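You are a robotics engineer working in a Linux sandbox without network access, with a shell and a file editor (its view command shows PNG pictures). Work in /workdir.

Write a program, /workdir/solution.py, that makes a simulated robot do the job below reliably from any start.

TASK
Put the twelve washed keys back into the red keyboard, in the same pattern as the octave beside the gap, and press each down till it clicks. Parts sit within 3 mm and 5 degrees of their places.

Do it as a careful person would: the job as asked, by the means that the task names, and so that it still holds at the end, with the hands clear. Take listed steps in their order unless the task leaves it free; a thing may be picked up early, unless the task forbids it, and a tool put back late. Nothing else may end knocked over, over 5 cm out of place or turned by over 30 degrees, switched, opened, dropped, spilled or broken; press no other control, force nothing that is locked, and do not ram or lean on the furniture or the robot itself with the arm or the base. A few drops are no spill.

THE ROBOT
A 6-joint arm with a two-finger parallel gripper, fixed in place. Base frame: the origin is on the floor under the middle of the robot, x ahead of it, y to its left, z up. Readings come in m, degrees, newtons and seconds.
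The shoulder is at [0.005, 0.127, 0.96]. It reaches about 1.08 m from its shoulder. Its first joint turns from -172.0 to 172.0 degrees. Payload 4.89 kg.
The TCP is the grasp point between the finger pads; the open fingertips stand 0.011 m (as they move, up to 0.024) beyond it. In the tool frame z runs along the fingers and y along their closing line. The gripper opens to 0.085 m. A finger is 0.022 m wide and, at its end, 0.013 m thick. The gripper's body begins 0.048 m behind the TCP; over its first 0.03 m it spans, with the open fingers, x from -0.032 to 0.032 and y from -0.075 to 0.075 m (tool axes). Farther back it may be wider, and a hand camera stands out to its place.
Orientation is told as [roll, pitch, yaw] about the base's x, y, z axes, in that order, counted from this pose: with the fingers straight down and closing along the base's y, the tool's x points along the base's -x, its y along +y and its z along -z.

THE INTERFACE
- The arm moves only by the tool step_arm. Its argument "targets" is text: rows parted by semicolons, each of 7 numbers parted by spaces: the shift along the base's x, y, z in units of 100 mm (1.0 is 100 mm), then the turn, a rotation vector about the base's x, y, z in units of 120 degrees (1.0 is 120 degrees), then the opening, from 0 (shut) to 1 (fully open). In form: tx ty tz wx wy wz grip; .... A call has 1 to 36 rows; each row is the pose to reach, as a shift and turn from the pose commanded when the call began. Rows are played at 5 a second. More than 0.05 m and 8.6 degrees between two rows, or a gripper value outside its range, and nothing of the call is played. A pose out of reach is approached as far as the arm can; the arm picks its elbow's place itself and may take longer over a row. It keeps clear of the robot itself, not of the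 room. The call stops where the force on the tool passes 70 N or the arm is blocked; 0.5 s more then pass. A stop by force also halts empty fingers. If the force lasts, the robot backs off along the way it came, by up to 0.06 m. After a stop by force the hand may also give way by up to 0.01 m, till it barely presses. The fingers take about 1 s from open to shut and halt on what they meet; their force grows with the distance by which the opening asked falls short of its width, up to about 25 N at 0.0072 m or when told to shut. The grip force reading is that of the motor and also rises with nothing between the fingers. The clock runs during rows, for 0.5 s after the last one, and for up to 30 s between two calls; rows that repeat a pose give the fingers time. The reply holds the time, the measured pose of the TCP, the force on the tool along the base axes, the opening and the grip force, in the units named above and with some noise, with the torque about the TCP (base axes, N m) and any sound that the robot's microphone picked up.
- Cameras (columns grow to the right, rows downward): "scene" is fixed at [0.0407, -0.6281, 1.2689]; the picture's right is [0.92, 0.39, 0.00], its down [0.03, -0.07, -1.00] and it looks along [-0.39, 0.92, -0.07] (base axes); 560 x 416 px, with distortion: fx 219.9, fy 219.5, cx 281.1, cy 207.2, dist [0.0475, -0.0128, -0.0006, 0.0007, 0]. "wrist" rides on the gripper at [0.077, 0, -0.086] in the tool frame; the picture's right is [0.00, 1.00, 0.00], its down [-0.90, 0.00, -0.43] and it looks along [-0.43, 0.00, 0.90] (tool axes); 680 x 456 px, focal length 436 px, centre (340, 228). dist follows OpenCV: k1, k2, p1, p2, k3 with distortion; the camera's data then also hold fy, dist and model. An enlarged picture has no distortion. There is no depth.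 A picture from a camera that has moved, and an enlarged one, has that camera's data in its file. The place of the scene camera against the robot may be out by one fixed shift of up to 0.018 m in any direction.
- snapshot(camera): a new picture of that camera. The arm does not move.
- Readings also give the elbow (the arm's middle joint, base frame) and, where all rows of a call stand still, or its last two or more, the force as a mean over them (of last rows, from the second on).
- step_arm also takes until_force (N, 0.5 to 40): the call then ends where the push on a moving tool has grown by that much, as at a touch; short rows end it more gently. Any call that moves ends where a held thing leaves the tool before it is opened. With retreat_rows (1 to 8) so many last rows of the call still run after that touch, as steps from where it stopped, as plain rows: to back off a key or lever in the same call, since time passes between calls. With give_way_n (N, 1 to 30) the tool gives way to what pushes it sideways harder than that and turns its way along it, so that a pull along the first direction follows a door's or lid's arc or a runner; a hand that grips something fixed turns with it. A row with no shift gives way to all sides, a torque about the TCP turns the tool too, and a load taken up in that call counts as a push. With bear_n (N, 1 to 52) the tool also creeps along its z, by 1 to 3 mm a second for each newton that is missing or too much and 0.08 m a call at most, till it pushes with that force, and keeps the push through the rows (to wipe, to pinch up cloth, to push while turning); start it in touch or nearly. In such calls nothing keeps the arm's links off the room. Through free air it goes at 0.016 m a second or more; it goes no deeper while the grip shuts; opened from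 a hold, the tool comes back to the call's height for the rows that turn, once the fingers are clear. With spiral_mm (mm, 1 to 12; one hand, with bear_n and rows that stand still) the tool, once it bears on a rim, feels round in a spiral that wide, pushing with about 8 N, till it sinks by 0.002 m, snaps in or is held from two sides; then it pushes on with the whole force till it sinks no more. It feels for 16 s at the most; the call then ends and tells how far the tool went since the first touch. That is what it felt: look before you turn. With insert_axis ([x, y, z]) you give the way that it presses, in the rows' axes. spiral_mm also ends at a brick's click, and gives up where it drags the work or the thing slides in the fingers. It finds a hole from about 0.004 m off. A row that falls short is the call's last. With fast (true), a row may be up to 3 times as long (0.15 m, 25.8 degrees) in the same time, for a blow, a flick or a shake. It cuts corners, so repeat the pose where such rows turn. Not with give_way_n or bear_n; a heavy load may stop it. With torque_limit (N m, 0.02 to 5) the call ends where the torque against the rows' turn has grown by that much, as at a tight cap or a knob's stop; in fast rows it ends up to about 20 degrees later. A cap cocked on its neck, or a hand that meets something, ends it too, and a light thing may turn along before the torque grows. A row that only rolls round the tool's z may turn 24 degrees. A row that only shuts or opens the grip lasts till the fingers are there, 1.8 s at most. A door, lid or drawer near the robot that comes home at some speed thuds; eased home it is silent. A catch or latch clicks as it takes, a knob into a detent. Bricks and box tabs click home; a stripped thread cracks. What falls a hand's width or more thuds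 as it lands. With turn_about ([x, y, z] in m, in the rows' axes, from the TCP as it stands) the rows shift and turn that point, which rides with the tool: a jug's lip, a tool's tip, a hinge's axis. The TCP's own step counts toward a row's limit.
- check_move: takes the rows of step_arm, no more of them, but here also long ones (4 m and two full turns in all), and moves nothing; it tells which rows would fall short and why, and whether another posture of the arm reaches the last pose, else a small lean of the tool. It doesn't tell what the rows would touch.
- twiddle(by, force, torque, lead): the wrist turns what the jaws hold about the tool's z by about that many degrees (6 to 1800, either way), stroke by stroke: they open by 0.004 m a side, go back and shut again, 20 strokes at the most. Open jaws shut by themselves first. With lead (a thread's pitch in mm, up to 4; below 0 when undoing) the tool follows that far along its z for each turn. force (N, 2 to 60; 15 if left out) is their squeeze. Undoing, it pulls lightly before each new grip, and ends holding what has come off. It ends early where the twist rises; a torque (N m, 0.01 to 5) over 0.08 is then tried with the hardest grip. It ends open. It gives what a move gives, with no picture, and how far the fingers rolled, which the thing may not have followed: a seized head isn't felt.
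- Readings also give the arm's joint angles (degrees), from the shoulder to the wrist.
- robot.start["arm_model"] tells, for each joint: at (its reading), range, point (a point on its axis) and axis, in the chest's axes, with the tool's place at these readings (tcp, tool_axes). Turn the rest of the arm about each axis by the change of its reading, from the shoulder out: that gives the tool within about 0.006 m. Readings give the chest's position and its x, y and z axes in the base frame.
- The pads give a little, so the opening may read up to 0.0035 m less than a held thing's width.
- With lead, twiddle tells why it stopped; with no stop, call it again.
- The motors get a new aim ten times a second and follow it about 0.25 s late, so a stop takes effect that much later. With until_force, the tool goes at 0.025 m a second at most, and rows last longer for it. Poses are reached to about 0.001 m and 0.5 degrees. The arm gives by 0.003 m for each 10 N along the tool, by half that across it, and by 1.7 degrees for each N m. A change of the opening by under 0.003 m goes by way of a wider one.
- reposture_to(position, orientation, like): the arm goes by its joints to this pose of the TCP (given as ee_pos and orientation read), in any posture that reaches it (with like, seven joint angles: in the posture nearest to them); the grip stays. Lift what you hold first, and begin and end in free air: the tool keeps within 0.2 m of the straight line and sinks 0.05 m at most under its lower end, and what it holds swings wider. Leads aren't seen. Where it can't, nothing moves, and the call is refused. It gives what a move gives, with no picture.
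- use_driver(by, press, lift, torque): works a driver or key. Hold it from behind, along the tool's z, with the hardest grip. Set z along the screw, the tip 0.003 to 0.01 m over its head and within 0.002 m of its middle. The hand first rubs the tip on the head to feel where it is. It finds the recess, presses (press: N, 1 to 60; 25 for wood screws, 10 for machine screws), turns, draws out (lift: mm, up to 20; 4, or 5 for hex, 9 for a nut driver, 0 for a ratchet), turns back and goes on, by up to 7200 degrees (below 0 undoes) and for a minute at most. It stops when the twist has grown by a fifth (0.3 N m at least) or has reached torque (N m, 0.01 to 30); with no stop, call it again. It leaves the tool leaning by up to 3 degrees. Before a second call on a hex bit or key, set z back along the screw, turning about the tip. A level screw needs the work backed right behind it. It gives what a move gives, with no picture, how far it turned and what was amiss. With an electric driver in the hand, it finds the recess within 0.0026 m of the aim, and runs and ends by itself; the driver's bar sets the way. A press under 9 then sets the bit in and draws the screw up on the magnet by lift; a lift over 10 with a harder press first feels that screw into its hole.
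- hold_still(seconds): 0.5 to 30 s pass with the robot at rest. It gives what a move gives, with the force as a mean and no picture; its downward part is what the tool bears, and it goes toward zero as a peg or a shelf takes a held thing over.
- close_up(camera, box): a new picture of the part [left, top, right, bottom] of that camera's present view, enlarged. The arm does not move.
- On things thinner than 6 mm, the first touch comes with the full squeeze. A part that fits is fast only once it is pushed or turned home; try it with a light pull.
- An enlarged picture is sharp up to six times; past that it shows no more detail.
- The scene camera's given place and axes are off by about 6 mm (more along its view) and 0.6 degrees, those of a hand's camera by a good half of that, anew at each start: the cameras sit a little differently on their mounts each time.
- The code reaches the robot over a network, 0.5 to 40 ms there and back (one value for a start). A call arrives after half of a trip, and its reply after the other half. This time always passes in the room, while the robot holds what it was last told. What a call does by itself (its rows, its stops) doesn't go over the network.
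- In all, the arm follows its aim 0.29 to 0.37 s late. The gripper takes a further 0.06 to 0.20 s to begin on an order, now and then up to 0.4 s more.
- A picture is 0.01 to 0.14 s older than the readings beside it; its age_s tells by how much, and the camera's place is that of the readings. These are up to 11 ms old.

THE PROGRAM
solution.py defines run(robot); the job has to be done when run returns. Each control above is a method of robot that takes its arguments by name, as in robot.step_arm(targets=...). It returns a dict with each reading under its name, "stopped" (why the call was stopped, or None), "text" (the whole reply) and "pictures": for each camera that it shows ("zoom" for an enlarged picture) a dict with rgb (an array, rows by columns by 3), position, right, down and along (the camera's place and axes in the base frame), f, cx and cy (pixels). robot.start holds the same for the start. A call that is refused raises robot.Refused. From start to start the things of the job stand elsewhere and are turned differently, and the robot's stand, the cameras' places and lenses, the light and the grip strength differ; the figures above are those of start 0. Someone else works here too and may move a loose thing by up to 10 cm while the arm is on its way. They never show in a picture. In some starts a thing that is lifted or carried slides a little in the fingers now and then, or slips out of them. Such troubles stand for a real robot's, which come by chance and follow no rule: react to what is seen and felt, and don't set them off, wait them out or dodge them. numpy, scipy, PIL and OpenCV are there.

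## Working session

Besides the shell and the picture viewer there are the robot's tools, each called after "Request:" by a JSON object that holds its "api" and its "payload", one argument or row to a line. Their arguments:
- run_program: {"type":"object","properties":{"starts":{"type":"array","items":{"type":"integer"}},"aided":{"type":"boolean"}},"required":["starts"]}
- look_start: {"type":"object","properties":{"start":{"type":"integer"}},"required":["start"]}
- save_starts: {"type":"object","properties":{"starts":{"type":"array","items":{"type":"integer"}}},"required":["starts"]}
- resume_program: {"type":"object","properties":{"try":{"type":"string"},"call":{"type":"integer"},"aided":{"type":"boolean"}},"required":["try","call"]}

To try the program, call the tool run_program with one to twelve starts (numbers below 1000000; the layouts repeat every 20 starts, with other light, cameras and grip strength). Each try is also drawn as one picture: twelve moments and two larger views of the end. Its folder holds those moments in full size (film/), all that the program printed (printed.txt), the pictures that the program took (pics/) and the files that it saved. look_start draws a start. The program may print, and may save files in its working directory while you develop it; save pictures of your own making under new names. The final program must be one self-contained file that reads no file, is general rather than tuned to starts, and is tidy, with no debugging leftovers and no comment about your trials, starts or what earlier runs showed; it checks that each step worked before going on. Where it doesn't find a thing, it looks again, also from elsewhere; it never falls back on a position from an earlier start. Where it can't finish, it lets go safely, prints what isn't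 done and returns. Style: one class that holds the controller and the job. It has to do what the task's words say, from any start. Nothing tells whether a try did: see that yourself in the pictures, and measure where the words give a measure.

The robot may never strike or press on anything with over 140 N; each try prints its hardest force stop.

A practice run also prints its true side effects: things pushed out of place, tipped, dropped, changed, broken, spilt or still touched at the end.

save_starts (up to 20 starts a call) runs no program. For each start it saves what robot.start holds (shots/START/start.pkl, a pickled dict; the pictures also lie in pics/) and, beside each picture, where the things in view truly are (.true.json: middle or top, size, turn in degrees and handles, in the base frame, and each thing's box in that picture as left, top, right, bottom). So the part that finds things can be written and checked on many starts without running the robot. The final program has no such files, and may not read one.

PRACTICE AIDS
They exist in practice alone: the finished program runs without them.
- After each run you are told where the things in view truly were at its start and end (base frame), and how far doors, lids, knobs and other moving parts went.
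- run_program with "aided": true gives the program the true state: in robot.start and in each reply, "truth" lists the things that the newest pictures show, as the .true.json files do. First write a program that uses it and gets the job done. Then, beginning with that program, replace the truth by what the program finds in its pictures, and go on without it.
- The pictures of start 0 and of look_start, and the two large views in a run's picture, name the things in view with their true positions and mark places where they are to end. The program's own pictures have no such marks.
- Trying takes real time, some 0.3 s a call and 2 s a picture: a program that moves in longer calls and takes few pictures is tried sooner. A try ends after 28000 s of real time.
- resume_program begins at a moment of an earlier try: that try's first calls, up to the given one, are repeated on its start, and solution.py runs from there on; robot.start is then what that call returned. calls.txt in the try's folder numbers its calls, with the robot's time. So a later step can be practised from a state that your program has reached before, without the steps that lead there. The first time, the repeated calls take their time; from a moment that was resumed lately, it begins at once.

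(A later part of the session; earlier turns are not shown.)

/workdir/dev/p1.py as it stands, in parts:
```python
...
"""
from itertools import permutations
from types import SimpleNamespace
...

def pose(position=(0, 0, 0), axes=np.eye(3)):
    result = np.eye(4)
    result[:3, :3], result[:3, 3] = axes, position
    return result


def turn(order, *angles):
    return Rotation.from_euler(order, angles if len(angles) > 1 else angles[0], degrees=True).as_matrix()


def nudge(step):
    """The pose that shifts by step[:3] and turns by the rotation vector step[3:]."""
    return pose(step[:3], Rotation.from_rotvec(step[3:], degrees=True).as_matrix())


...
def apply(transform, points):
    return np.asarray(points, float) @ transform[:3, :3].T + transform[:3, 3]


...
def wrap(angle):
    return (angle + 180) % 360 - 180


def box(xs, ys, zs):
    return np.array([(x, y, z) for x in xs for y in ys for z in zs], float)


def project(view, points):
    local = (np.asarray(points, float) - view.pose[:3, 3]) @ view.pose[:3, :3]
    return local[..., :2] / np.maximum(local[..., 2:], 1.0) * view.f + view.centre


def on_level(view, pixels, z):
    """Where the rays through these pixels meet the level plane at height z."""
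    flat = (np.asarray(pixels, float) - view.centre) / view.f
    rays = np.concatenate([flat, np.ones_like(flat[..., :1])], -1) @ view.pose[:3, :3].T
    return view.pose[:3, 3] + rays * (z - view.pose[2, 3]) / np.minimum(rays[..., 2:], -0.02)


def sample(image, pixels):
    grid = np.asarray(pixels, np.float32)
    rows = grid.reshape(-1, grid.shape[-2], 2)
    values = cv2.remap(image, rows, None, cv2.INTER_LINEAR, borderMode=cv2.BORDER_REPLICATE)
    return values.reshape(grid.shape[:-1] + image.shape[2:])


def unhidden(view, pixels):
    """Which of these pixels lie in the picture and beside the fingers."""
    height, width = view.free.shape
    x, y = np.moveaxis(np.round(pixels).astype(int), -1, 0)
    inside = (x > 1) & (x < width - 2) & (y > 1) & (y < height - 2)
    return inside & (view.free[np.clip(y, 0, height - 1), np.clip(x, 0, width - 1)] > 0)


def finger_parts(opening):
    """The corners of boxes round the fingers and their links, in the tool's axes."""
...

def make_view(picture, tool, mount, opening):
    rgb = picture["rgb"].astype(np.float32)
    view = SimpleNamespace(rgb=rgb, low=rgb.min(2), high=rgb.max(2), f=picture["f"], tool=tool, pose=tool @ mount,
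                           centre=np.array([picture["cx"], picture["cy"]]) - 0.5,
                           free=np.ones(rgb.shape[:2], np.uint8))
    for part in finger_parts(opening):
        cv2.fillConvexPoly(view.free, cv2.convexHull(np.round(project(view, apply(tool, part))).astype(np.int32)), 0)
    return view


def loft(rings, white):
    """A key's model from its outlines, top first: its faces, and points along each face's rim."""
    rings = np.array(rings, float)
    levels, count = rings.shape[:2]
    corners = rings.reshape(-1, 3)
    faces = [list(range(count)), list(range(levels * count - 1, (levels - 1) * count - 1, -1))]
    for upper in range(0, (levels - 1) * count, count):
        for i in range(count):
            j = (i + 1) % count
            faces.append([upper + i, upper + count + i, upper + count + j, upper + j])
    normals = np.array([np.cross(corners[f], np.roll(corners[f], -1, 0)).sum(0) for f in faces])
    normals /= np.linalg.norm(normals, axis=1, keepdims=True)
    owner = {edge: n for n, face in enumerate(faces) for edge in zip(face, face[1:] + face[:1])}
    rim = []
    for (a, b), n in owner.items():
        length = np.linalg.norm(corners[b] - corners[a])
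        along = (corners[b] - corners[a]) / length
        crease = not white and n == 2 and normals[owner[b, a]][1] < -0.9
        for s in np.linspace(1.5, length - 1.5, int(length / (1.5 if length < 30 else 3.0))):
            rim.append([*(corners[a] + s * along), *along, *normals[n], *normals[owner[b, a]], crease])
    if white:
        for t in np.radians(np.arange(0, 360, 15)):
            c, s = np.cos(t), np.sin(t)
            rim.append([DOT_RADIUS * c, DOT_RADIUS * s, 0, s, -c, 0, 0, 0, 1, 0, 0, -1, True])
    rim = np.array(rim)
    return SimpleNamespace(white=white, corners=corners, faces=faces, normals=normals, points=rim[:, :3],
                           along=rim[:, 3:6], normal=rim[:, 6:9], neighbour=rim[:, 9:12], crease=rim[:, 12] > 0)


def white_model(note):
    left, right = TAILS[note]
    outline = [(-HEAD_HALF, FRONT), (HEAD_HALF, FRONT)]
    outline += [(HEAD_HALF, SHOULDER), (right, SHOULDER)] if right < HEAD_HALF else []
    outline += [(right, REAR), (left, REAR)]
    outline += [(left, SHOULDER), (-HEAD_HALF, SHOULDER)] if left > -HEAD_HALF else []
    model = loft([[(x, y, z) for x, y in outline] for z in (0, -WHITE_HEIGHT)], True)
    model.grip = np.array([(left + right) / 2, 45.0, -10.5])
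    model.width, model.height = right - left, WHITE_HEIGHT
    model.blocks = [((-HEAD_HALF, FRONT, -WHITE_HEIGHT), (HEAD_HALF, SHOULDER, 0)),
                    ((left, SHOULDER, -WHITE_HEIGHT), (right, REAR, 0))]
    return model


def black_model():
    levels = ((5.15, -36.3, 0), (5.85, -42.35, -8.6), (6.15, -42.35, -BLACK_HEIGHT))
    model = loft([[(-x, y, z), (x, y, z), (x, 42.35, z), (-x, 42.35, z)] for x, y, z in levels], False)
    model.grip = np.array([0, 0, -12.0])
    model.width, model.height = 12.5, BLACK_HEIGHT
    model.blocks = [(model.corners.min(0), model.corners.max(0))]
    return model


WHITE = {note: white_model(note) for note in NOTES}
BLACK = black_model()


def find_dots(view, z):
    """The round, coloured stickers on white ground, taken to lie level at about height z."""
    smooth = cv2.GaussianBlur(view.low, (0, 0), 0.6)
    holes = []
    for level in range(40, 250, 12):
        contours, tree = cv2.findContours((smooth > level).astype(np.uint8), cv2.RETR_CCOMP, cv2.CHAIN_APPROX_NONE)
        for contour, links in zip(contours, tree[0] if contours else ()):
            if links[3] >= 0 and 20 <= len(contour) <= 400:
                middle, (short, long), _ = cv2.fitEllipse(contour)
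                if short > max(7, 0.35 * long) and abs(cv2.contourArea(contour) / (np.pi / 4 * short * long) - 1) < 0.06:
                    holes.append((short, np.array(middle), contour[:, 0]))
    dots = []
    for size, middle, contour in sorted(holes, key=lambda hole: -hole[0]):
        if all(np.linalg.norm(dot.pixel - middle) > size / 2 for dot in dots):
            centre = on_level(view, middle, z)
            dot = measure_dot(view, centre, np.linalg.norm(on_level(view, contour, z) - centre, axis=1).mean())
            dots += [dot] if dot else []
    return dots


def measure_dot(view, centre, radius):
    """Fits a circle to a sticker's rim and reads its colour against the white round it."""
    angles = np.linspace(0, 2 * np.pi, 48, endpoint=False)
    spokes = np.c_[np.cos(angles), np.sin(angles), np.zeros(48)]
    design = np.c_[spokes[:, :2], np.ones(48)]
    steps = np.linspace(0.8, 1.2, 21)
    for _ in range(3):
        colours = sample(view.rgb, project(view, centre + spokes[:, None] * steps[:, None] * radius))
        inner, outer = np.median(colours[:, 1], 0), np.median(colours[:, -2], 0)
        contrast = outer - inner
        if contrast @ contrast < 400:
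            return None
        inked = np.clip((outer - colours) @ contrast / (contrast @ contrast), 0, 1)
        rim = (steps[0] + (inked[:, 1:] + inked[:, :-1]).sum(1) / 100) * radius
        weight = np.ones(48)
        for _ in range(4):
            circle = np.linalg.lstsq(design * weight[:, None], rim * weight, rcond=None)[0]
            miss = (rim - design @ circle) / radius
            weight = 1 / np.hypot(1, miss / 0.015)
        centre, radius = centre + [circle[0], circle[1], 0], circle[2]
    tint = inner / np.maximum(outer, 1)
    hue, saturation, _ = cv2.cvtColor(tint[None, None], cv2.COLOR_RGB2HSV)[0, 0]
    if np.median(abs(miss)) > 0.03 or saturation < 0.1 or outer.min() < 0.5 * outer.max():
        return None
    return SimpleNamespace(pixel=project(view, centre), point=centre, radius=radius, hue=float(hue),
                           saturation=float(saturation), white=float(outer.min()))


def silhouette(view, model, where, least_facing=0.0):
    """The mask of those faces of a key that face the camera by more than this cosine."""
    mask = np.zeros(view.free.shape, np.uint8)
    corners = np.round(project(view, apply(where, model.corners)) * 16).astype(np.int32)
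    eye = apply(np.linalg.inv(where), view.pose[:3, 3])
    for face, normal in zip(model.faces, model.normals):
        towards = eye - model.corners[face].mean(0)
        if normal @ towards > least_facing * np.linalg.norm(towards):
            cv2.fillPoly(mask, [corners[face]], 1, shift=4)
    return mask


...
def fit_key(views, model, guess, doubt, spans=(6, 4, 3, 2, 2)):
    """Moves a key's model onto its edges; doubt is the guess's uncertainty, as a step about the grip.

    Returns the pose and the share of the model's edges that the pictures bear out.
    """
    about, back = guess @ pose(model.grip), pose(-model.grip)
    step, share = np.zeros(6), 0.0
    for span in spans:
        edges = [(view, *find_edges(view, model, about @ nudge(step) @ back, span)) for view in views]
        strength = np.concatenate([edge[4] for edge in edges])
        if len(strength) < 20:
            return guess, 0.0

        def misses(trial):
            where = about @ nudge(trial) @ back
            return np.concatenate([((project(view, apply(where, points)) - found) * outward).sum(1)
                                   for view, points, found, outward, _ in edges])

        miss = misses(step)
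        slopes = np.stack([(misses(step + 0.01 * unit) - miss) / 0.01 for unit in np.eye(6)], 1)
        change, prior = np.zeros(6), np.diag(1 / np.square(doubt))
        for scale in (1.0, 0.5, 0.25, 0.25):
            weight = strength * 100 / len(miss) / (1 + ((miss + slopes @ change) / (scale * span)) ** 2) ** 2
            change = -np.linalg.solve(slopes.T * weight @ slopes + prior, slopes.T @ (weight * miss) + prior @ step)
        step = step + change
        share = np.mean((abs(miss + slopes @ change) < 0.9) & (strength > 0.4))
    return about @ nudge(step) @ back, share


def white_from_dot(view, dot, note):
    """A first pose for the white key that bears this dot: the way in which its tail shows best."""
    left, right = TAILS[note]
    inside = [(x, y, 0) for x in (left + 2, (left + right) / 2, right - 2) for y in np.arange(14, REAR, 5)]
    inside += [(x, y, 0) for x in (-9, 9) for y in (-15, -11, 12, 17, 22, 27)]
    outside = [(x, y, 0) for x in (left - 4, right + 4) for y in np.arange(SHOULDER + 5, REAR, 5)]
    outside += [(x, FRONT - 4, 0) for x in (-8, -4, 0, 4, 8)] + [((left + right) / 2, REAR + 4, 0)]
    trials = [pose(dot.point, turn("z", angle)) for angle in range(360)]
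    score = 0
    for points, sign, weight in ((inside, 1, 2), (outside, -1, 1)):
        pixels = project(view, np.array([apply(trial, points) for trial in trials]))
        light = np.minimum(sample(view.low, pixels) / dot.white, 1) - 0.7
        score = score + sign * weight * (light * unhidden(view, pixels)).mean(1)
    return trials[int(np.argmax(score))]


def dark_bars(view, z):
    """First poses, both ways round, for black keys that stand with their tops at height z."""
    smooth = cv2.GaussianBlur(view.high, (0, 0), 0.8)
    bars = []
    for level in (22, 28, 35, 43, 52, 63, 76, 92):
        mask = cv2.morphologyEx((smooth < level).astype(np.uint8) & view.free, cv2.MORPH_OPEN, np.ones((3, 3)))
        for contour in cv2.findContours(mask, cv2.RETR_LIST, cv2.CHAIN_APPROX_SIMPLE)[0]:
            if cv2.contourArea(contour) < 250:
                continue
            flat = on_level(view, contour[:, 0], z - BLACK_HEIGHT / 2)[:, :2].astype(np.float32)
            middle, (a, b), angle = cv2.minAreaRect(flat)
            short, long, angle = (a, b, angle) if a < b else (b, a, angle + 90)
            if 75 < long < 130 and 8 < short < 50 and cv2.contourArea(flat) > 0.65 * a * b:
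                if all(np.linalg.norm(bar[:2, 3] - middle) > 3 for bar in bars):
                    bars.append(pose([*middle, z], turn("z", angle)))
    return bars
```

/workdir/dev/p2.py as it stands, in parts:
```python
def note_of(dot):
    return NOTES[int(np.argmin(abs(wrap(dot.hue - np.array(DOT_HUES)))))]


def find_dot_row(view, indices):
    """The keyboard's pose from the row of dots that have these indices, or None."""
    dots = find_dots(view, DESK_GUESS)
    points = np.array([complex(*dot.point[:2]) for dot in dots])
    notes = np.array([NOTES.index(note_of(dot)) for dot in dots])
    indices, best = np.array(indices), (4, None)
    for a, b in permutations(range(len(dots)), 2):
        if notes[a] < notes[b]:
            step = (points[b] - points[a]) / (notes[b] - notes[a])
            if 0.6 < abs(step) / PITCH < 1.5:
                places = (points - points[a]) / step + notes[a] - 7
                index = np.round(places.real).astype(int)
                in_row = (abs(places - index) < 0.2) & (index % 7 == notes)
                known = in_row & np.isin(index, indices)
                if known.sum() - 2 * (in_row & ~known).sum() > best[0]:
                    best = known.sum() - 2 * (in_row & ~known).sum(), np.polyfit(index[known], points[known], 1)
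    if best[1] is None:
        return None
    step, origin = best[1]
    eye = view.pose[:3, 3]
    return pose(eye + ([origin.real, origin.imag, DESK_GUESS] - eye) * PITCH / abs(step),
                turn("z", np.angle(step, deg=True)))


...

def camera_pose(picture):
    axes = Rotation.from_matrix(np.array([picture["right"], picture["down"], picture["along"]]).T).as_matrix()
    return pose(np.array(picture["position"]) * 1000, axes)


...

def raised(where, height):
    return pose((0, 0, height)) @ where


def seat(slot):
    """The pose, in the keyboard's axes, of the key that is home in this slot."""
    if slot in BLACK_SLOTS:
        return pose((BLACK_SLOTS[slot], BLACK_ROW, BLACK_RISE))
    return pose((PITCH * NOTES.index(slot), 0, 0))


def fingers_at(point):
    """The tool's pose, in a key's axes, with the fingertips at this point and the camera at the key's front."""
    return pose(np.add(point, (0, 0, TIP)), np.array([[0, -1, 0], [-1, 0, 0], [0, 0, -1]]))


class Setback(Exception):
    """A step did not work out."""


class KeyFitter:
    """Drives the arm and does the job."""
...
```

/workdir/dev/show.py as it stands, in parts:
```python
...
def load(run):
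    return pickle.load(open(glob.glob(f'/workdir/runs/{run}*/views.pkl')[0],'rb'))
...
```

```bash
cd /workdir/dev; cp p1.py p1_v1.py; cp p2.py p2_v1.py; python3 - <<'E'
s=open('p1.py').read()
head_old=s[s.index('from itertools'):s.index('def pose(')]
head_new='''from itertools import permutations, product
from types import SimpleNamespace

import cv2
import numpy as np
from scipy.ndimage import gaussian_filter1d
from scipy.optimize import least_squares
from scipy.spatial.transform import Rotation

# The keyboard and its keys.
NOTES = "CDEFGAB"
DOT_HUES = (0, 27, 55, 125, 215, 275, 335)
PITCH, DOT_RADIUS = 23.5, 8.55
HEAD_HALF, FRONT, SHOULDER, REAR, WHITE_HEIGHT = 11.1, -17.5, 30.0, 116.8, 20.0
TAILS = dict(C=(-11.1, 2.15), D=(-6.6, 6.6), E=(-2.15, 11.1), F=(-11.1, 0.9),
             G=(-7.55, 4.45), A=(-4.45, 7.55), B=(-0.9, 11.1))
BLACK_SLOTS = {"C#": 9.4, "D#": 37.6, "F#": 78.9, "G#": 105.75, "A#": 132.6}
BLACK_ROW, BLACK_RISE, BLACK_HEIGHT = 74.75, 10.3, 30.3
FIXED_DOTS = (-7, -6, -5, -4, -3, -2, -1, 7)
POST_HEIGHT, DESK_LEVEL = 10.0, -36.0
CASE_BLOCKS = (((-236, -23, DESK_LEVEL), (195, 177, -20)),  # bed
               ((-12, 0, -20), (153, 11, -10)), ((5, 40, -20), (137, 50, -10)), ((-12, 102, -20), (153, 112, -10)),  # posts
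               ((-236, -23, -20), (-12, 119, 1)), ((153, -23, -20), (195, 119, 0)),  # keys and cheeks beside the gap
               ((-236, 119, -20), (195, 177, 10.5)), ((0, 137, 10), (185, 160, 24)))  # deck and knobs

# The tray: half its length and width, and the heights of its floor and rim over the desk.
TRAY_HALF, TRAY_FLOOR, TRAY_RIM = np.array([165.0, 125.0]), 4.0, 12.0

# The hand.
TOOL_DOWN = np.diag([-1.0, 1.0, -1.0])
FULL_OPENING, TIP, FINGER_HALF = 85.0, 24.2, 11.0

# The way of working.
DESK_GUESS, LOOKOUT_HEIGHT, TRAVEL_CLEARANCE = 740.0, 1060.0, 33.0
CALIBRATION_VIEWS = ((-80, 220, 50, 0, 0), (-60, 240, 0, 0, 25), (0, 280, 0, 30, 0), (0, 280, 0, -5, 0),
                     (-60, 240, 0, 0, -25), (-80, 220, -50, 0, 0))  # x, distance, swing, lean, roll
ROUND_VIEWS = ((0, 0), (5, 28), (25, 0), (5, -28))  # lean, roll
TRAY_PLACES = ((410, 90), (-450, 90), (-20, -250), (600, 90), (-650, 90))
X, Y, Z = np.eye(3)


'''
s=s.replace(head_old,head_new)
s=s.replace('''def box(xs, ys, zs):
    return np.array([(x, y, z) for x in xs for y in ys for z in zs], float)
''','''def raised(where, height):
    return pose((0, 0, height)) @ where


def box(xs, ys, zs):
    return np.array(list(product(xs, ys, zs)), float)


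def filled(corners, counts):
    """A grid of points through the box round these corners."""
    return box(*map(np.linspace, np.min(corners, 0), np.max(corners, 0), counts))


def clearance(points, blocks):
    """How far each point is from the nearest block (pose, low corner, high corner); below 0 inside one."""
    gaps = np.full(len(points), np.inf)
    for where, low, high in blocks:
        local = (points - where[:3, 3]) @ where[:3, :3]
        gaps = np.minimum(gaps, np.maximum(low - local, local - high).max(1))
    return gaps
''')
s=s.replace('''def make_view(''','''def hand_points(opening):
    """Points through the fingers, their links and the camera, in the tool's axes."""
    return np.vstack([filled(part, (6, 5, 5)) for part in finger_parts(opening)] +
                     [filled(((55, -45, -115), (100, 45, -75)), (3, 5, 3))])


def make_view(''')
# models
old=s[s.index('    model = loft([[(x, y, z) for x, y in outline]'):s.index('WHITE = {note')]
new='''    blocks = [((-HEAD_HALF, FRONT, -WHITE_HEIGHT), (HEAD_HALF, SHOULDER, 0)),
              ((left, SHOULDER, -WHITE_HEIGHT), (right, REAR, 0))]
    model = loft([[(x, y, z) for x, y in outline] for z in (0, -WHITE_HEIGHT)], np.array(blocks), True)
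    model.note, model.foot, model.grip = note, -Y, np.array([(left + right) / 2, 45.0, -10.5])
    return model


def black_model():
    levels = ((5.15, -36.3, 0), (5.85, -42.35, -8.6), (6.15, -42.35, -BLACK_HEIGHT))
    rings = np.array([[(-x, y, z), (x, y, z), (x, 42.35, z), (-x, 42.35, z)] for x, y, z in levels])
    model = loft(rings, np.array([(rings.min((0, 1)), rings.max((0, 1)))]), False)
    model.note, model.foot, model.grip = None, Y, np.array([0, 0, -12.0])
    return model


'''
s=s.replace(old,new)
s=s.replace('''def loft(rings, white):
    """A key's model from its outlines, top first: its faces, and points along each face's rim."""''','''def loft(rings, blocks, white):
    """A key's model from its outlines, top first: its faces, and points along each face's rim.

    The blocks fill it, the narrowest last. Its grip is where the fingertips go, its foot the end it can stand on.
    """''')
s=s.replace('''    return SimpleNamespace(white=white, corners=corners, faces=faces, normals=normals, points=rim[:, :3],
                           along=rim[:, 3:6], normal=rim[:, 6:9], neighbour=rim[:, 9:12], crease=rim[:, 12] > 0)''',
'''    width, _, height = blocks[-1, 1] - blocks[-1, 0]
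    middle = np.array([blocks[-1, :, 0].mean(), (blocks[0, 0, 1] + blocks[-1, 1, 1]) / 2, -height / 2])
    return SimpleNamespace(white=white, corners=corners, faces=faces, normals=normals, blocks=blocks, middle=middle,
                           width=width, height=height, length=np.ptp(corners[:, 1]), points=rim[:, :3],
                           along=rim[:, 3:6], normal=rim[:, 6:9], neighbour=rim[:, 9:12], crease=rim[:, 12] > 0)''')
s=s.replace('''BLACK = black_model()
''','''BLACK = black_model()


def model_of(slot):
    return WHITE.get(slot, BLACK)


def seat(slot):
    """The pose, in the keyboard's axes, of the key that is home in this slot."""
    if slot in BLACK_SLOTS:
        return pose((BLACK_SLOTS[slot], BLACK_ROW, BLACK_RISE))
    return pose((PITCH * NOTES.index(slot), 0, 0))


class Key:
    """A key's model at a pose, and how well the pictures bear that out."""

    def __init__(self, model, where, score=0.0):
        self.model, self.pose, self.score = model, where, score
        self.middle = apply(where, model.middle)
        self.corners = apply(where, model.corners)
        self.blocks = [(where, low, high) for low, high in model.blocks]
        self.spine = apply(where, model.middle + np.outer(np.linspace(-0.45, 0.45, 15), Y) * model.length)
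        self.down = min((X, -X, Y, -Y, Z, -Z), key=lambda axis: where[2, :3] @ axis)

    def overlaps(self, blocks):
        return np.mean(clearance(self.spine, blocks) < -2) > 0.25

    def shows_in(self, view):
        return unhidden(view, project(view, self.spine)).mean() > 0.6

    def varied(self, shift=0.0, roll=0.0, yaw=0.0):
        """The pose shifted along the key and turned about its middle."""
        return self.pose @ pose(self.model.middle + shift * Y, turn("yz", roll, yaw)) @ pose(-self.model.middle)


def fingers_at(point, pointing=-Z, closing=-X):
    """The tool's pose, in a key's axes, with the fingertips at this point; by default the camera is at its front."""
    return pose(point - TIP * pointing, np.c_[np.cross(closing, pointing), closing, pointing])


def grips(model, down, then):
    """Ways to take a key whose axis down points down so that it can be set down with its axis then pointing down.

    Each is the tool's pose in the key's axes, the width between the fingers and a merit.
    """
    pointing = (down + then) / np.linalg.norm(down + then)
    lying = next((axis for axis in (down, then) if not axis[1]), None)
    closing = Z if lying is not None and lying[0] else X
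    ends = model.blocks[0, 0, 1], model.blocks[-1, 1, 1]
    best_y = np.clip(model.grip[1] - 25 * (down + then)[1], ends[0] + 15, ends[1] - 15)
    for shift, depth, side in product((0, -15, 15, -30, 30), (17, 10.5, 7, 4), (-1, 1)):
        for low, high in model.blocks:
            if low[1] + FINGER_HALF < best_y + shift < high[1] - FINGER_HALF:
                point = (low + high) / 2 * (X + Z) + (best_y + shift) * Y
                if lying is not None:
                    thickness = (high - low) @ abs(lying)
                    if depth > thickness:
                        continue
                    point += lying * (depth - thickness / 2 - FINGER_HALF * abs(pointing[1]))
                yield fingers_at(point, pointing, side * closing), (high - low) @ closing, 0.3 * depth - 0.06 * abs(shift)
''')
s=s.replace('''def measure_dot(''','''def note_of(tint):
    """The note whose sticker has this colour, which is given against white; None if it has no colour."""
    hue, saturation, _ = cv2.cvtColor(np.float32(tint)[None, None], cv2.COLOR_RGB2HSV)[0, 0]
    return NOTES[int(np.argmin(abs(wrap(hue - np.array(DOT_HUES)))))] if saturation > 0.1 else None


def measure_dot(''')
old=s[s.index('    tint = inner / np.maximum(outer, 1)'):s.index('def silhouette')]
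new='''    note = note_of(inner / np.maximum(outer, 1))
    if note is None or np.median(abs(miss)) > 0.03 or outer.min() < 0.5 * outer.max():
        return None
    return SimpleNamespace(pixel=project(view, centre), point=centre, radius=radius, note=note, white=outer.min())


'''
s=s.replace(old,new)
s=s.replace('''    Returns the pose and the share of the model's edges that the pictures bear out.
''','''    The key's score is the share of the model's edges that the pictures bear out.
''').replace("            return guess, 0.0\n","            return Key(model, guess)\n").replace("    return about @ nudge(step) @ back, share\n","    return Key(model, about @ nudge(step) @ back, share)\n")
s=s.replace('''def white_from_dot(view, dot, note):''','''def sticker_vote(views, key):
    """From -1 to 1: whether a white key's sticker shows where it should in those views that face it."""
    angles = np.radians(np.arange(0, 360, 20))
    ring = np.c_[np.cos(angles), np.sin(angles), 0 * angles]
    votes = []
    for view in views if key.model.white else ():
        towards = view.pose[:3, 3] - key.pose[:3, 3]
        pixels = project(view, apply(key.pose, [ring * 6.8, ring * 10]))
        if towards @ key.pose[:3, 2] > 0.3 * np.linalg.norm(towards) and unhidden(view, pixels).all():
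            inner, outer = np.median(sample(view.rgb, pixels), 1)
            votes.append(1 if note_of(inner / np.maximum(outer, 1)) == key.model.note else -1)
    return sum(votes) / max(len(votes), 2)


def best_fit(views, model, guesses, blocks):
    """The best of the fits from these guesses and from the best one's mirror images, outside the blocks."""
    def fits(starts):
        for start in starts:
            key = fit_key(views, model, start, (4, 6, 6, 6, 15, 4), (10, 7, 5, 3, 2, 2))
            plausible = sum(key.shows_in(view) for view in views) >= 2 and not key.overlaps(blocks)
            key.score = (key.score + 0.12 * sticker_vote(views, key)) * plausible
            yield key

    best = max(fits(guesses), key=lambda key: key.score)
    for _ in range(3):
        starts = [best.varied(0, roll, yaw) for roll, yaw in ((180, 0), (0, 180), (180, 180))]
        if best.score < 0.8:
            starts += [best.varied(shift, roll) for shift, roll in product((-24, -12, 12, 24), (0, 180))]
            starts += [best.varied(0, roll) for roll in (-90, -30, 30, 90)]
        rival = max(fits(starts), key=lambda key: key.score)
        if rival.score < best.score + 0.005:
            break
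        best = rival
    return best


def white_from_dot(view, dot):''').replace("    left, right = TAILS[note]\n    inside","    left, right = TAILS[dot.note]\n    inside")
s=s.replace('''"""First poses, both ways round, for black keys that stand with their tops at height z."""''','''"""First poses, which may be the wrong way round, for black keys that stand with their tops at height z."""''')
s+='''

def unexplained_bars(views, model, known, centre, levels, count=5):
    """The poses of the upper faces of bars near the centre that have a key's colour in all views but are not known."""
    ticks = np.arange(-170, 171, 2)
    plan = np.dstack([*np.meshgrid(centre[0] + ticks, centre[1] + ticks), np.zeros((len(ticks),) * 2)])
    tones = []
    for view in views:
        tone = np.log(np.maximum(2 * view.low - view.high, 20) if model.white else 1 / (2 * view.high - view.low + 20))
        for key in known:
            if key.model.white == model.white:
                tone[cv2.dilate(silhouette(view, key.model, key.pose), np.ones((3, 3))) > 0] = np.nan
        tones.append(tone)
    yaws, kernels = np.arange(0, 180, 4), []
    x, y = np.meshgrid(*[np.arange(-80, 81, 2)] * 2)
    for yaw in np.radians(yaws):
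        across, along = abs(x * np.cos(yaw) + y * np.sin(yaw)), abs(y * np.cos(yaw) - x * np.sin(yaw)) - model.length / 2
        beside = across - (HEAD_HALF if model.white else BLACK_HEIGHT / 2)
        core = np.clip(6 - across, 0, 2) * np.clip(-along, 0, 2)
        ring = np.clip(4 - abs(np.maximum(beside, along) - 5), 0, 2) * np.where(beside < 0, 2, 1)
        kernels.append(np.float32(core / core.sum() - ring / ring.sum()))
    scores = []
    for z in levels:
        pixels = [project(view, plan + z * Z) for view in views]
        layers = np.array([np.where(unhidden(view, p), sample(tone, p), np.nan) for view, tone, p in zip(views, tones, pixels)])
        seen, least = np.isfinite(layers).sum(0) >= 2, np.fmin.reduce(layers)
        least = np.float32(np.where(seen, least, np.median(least[seen]) if seen.any() else 0))
        scores.append([cv2.filter2D(least, -1, kernel) for kernel in kernels])
    scores, bars = np.array(scores), []
    for _ in range(count):
        level, yaw, row, column = np.unravel_index(np.argmax(scores), scores.shape)
        bars.append(pose(plan[row, column] + levels[level] * Z, turn("z", yaws[yaw])))
        near = (abs(apply(np.linalg.inv(bars[-1]), plan)[..., :2]) < (9, 45)).all(2)
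        scores[max(level - 2, 0):level + 3, :, near] = -1
    return bars


def lying_poses(model, bar):
    """The poses, on each of its sides and both ways round, of a key whose upper face is this bar."""
    for roll, yaw in product(range(0, 360, 90), (0, 180)):
        depth = (model.width if roll % 180 else model.height) / 2
        yield bar @ pose((0, 0, -depth), turn("yz", roll, yaw)) @ pose(-model.middle)


def find_dot_row(view, indices):
    """The keyboard's pose from the row of dots that have these indices, or None."""
    dots = find_dots(view, DESK_GUESS)
    points = np.array([complex(*dot.point[:2]) for dot in dots])
    notes = np.array([NOTES.index(dot.note) for dot in dots])
'''
p2=open('p2.py').read()
s+=p2[p2.index('    indices, best = np.array(indices)'):p2.index('def camera_pose')]
s+='''def find_tray(view, desk):
    """The pose of the largest blue-green patch, with x along its length, and whether it is as large as the tray."""
    red, green, blue = np.moveaxis(cv2.GaussianBlur(view.rgb, (0, 0), 0.8), 2, 0)
    mask = ((blue > 1.18 * red + 4) & (green > 1.1 * red)).astype(np.uint8) & view.free
    contour = max(cv2.findContours(mask, cv2.RETR_EXTERNAL, cv2.CHAIN_APPROX_NONE)[0], key=cv2.contourArea, default=None)
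    if contour is None or cv2.contourArea(contour) < 2500:
        return None, False
    middle, size, angle = cv2.minAreaRect(np.float32(on_level(view, contour[:, 0], desk + TRAY_RIM - 2)[:, :2]))
    whole = (abs(np.sort(size)[::-1] - 2 * TRAY_HALF) < 12).all()
    return pose((*middle, desk), turn("z", angle + 90 * (size[0] < size[1]))), whole


'''
s+=p2[p2.index('def camera_pose'):p2.index('def raised')].rstrip()+'\n'
open('p1.py','w').write(s)
E
cat > t17.py <<'E'
import sys,pickle,glob
exec(open('/workdir/dev/p1.py').read())
np.set_printoptions(precision=1,suppress=True,linewidth=170)
def mk(d): return make_view(dict(rgb=cv2.imdecode(d['png'],1),f=d['f'],cx=d['cx'],cy=d['cy']),d['tool'],d['mount'],d['gap'])
for f in sorted(glob.glob('/workdir/runs/01[78]*/views.pkl')):
    V=pickle.load(open(f,'rb'))
    for n,d in enumerate(V):
        if d['tool'][2,3]>1040 and n>3 and d['keyboard'] is not None:
            v=mk(d); desk=d['keyboard'][2,3]-36
            red, green, blue = np.moveaxis(cv2.GaussianBlur(v.rgb, (0, 0), 0.8), 2, 0)
            mask = ((blue > 1.18 * red + 4) & (green > 1.1 * red)).astype(np.uint8) & v.free
            c=max(cv2.findContours(mask, cv2.RETR_EXTERNAL, cv2.CHAIN_APPROX_NONE)[0], key=cv2.contourArea, default=None)
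            t,w=find_tray(v,desk)
            if t is not None: print(f.split('/')[-2],n,w,(np.linalg.inv(d['keyboard'])@t)[:3,3],np.array(cv2.minAreaRect(np.float32(on_level(v,c[:,0],desk+10)[:,:2]))[1]))
E
python3 t17.py
```

```text
017_start0 6 True [396.2 142.6 -36. ] [249.8 328.6]
017_start0 15 True [396.1 143.4 -36. ] [250.4 328.7]
017_start0 24 True [396.1 143.6 -36. ] [250.  328.8]
017_start0 25 True [395.6 143.1 -36. ] [249.7 329.4]
017_start0 28 True [396.2 143.6 -36. ] [250.2 328.8]
017_start0 29 True [395.7 143.  -36. ] [249.8 329.3]
017_start0 30 True [396.  144.1 -36. ] [249.1 329.1]
017_start1 6 True [412.4  58.3 -36. ] [247.5 328.1]
017_start1 25 True [412.6  57.1 -36. ] [247.5 328.3]
017_start1 29 True [412.6  57.6 -36. ] [247.6 328.4]
017_start1 30 False [417.5  58.7 -36. ] [245.9 317.9]
017_start1 36 True [412.6  56.9 -36. ] [247.5 328.1]
017_start1 37 True [415.2  59.8 -36. ] [243.2 322.9]
017_start1 38 True [412.4  59.7 -36. ] [243.9 328.8]
017_start1 39 False [279.  138.9 -36. ] [111.9  47.7]
017_start2 6 True [394.8  89.5 -36. ] [246.3 326. ]
017_start2 25 True [393.8  89.7 -36. ] [246.8 326.8]
017_start2 30 True [394.4  89.8 -36. ] [246.5 326.7]
017_start2 31 True [393.4  89.6 -36. ] [246.7 329.1]
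017_start3 6 True [388.9  75.9 -36. ] [246.3 326.7]
017_start5 6 True [387.6  54.6 -36. ] [246.9 327.2]
017_start6 6 True [481.4  47.  -36. ] [248.6 328.1]
017_start6 9 True [481.2  46.8 -36. ] [248.4 328. ]
017_start6 10 True [481.1  47.  -36. ] [248.4 327.6]
017_start8 6 True [395.1 165.2 -36. ] [247.1 329.3]
017_start8 24 True [395.6 163.6 -36. ] [247.3 329.4]
017_start8 25 True [396.6 163.1 -36. ] [247.9 327.9]
017_start8 26 True [395.7 164.5 -36. ] [247.6 329. ]
017_start9 6 True [395.7 123.6 -36. ] [251.2 329.4]
017_start9 9 False [261.9 148.3 -36. ] [191.5  65.6]
017_start9 15 False [264.7 146.8 -36. ] [195.4  68.5]
017_start9 21 False [265.7 147.5 -36. ] [196.4  70.2]
018_start18 7 True [403.4  63.6 -36. ] [328.3 248.1]
018_start18 8 True [404.1  63.8 -36. ] [328.  247.6]
018_start18 29 True [403.9  63.3 -36. ] [328.3 247.5]
018_start18 34 True [402.8  63.4 -36. ] [247.6 330.9]
018_start18 35 False [434.4  61.8 -36. ] [267.7 248. ]
018_start3 7 False [491.9  73.4 -36. ] [247.4 120.7]
018_start3 32 True [388.2  76.5 -36. ] [246.3 328.2]
018_start3 33 False [429.5  75.7 -36. ] [248.8 246.7]
018_start9 7 True [397.8 129.3 -36. ] [248.7 329. ]
018_start9 24 True [397.5 128.6 -36. ] [249.4 328.7]
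018_start9 25 False [404.4 129.3 -36. ] [249.3 315.5]
018_start9 34 True [397.3 128.6 -36. ] [249.4 328.8]
```

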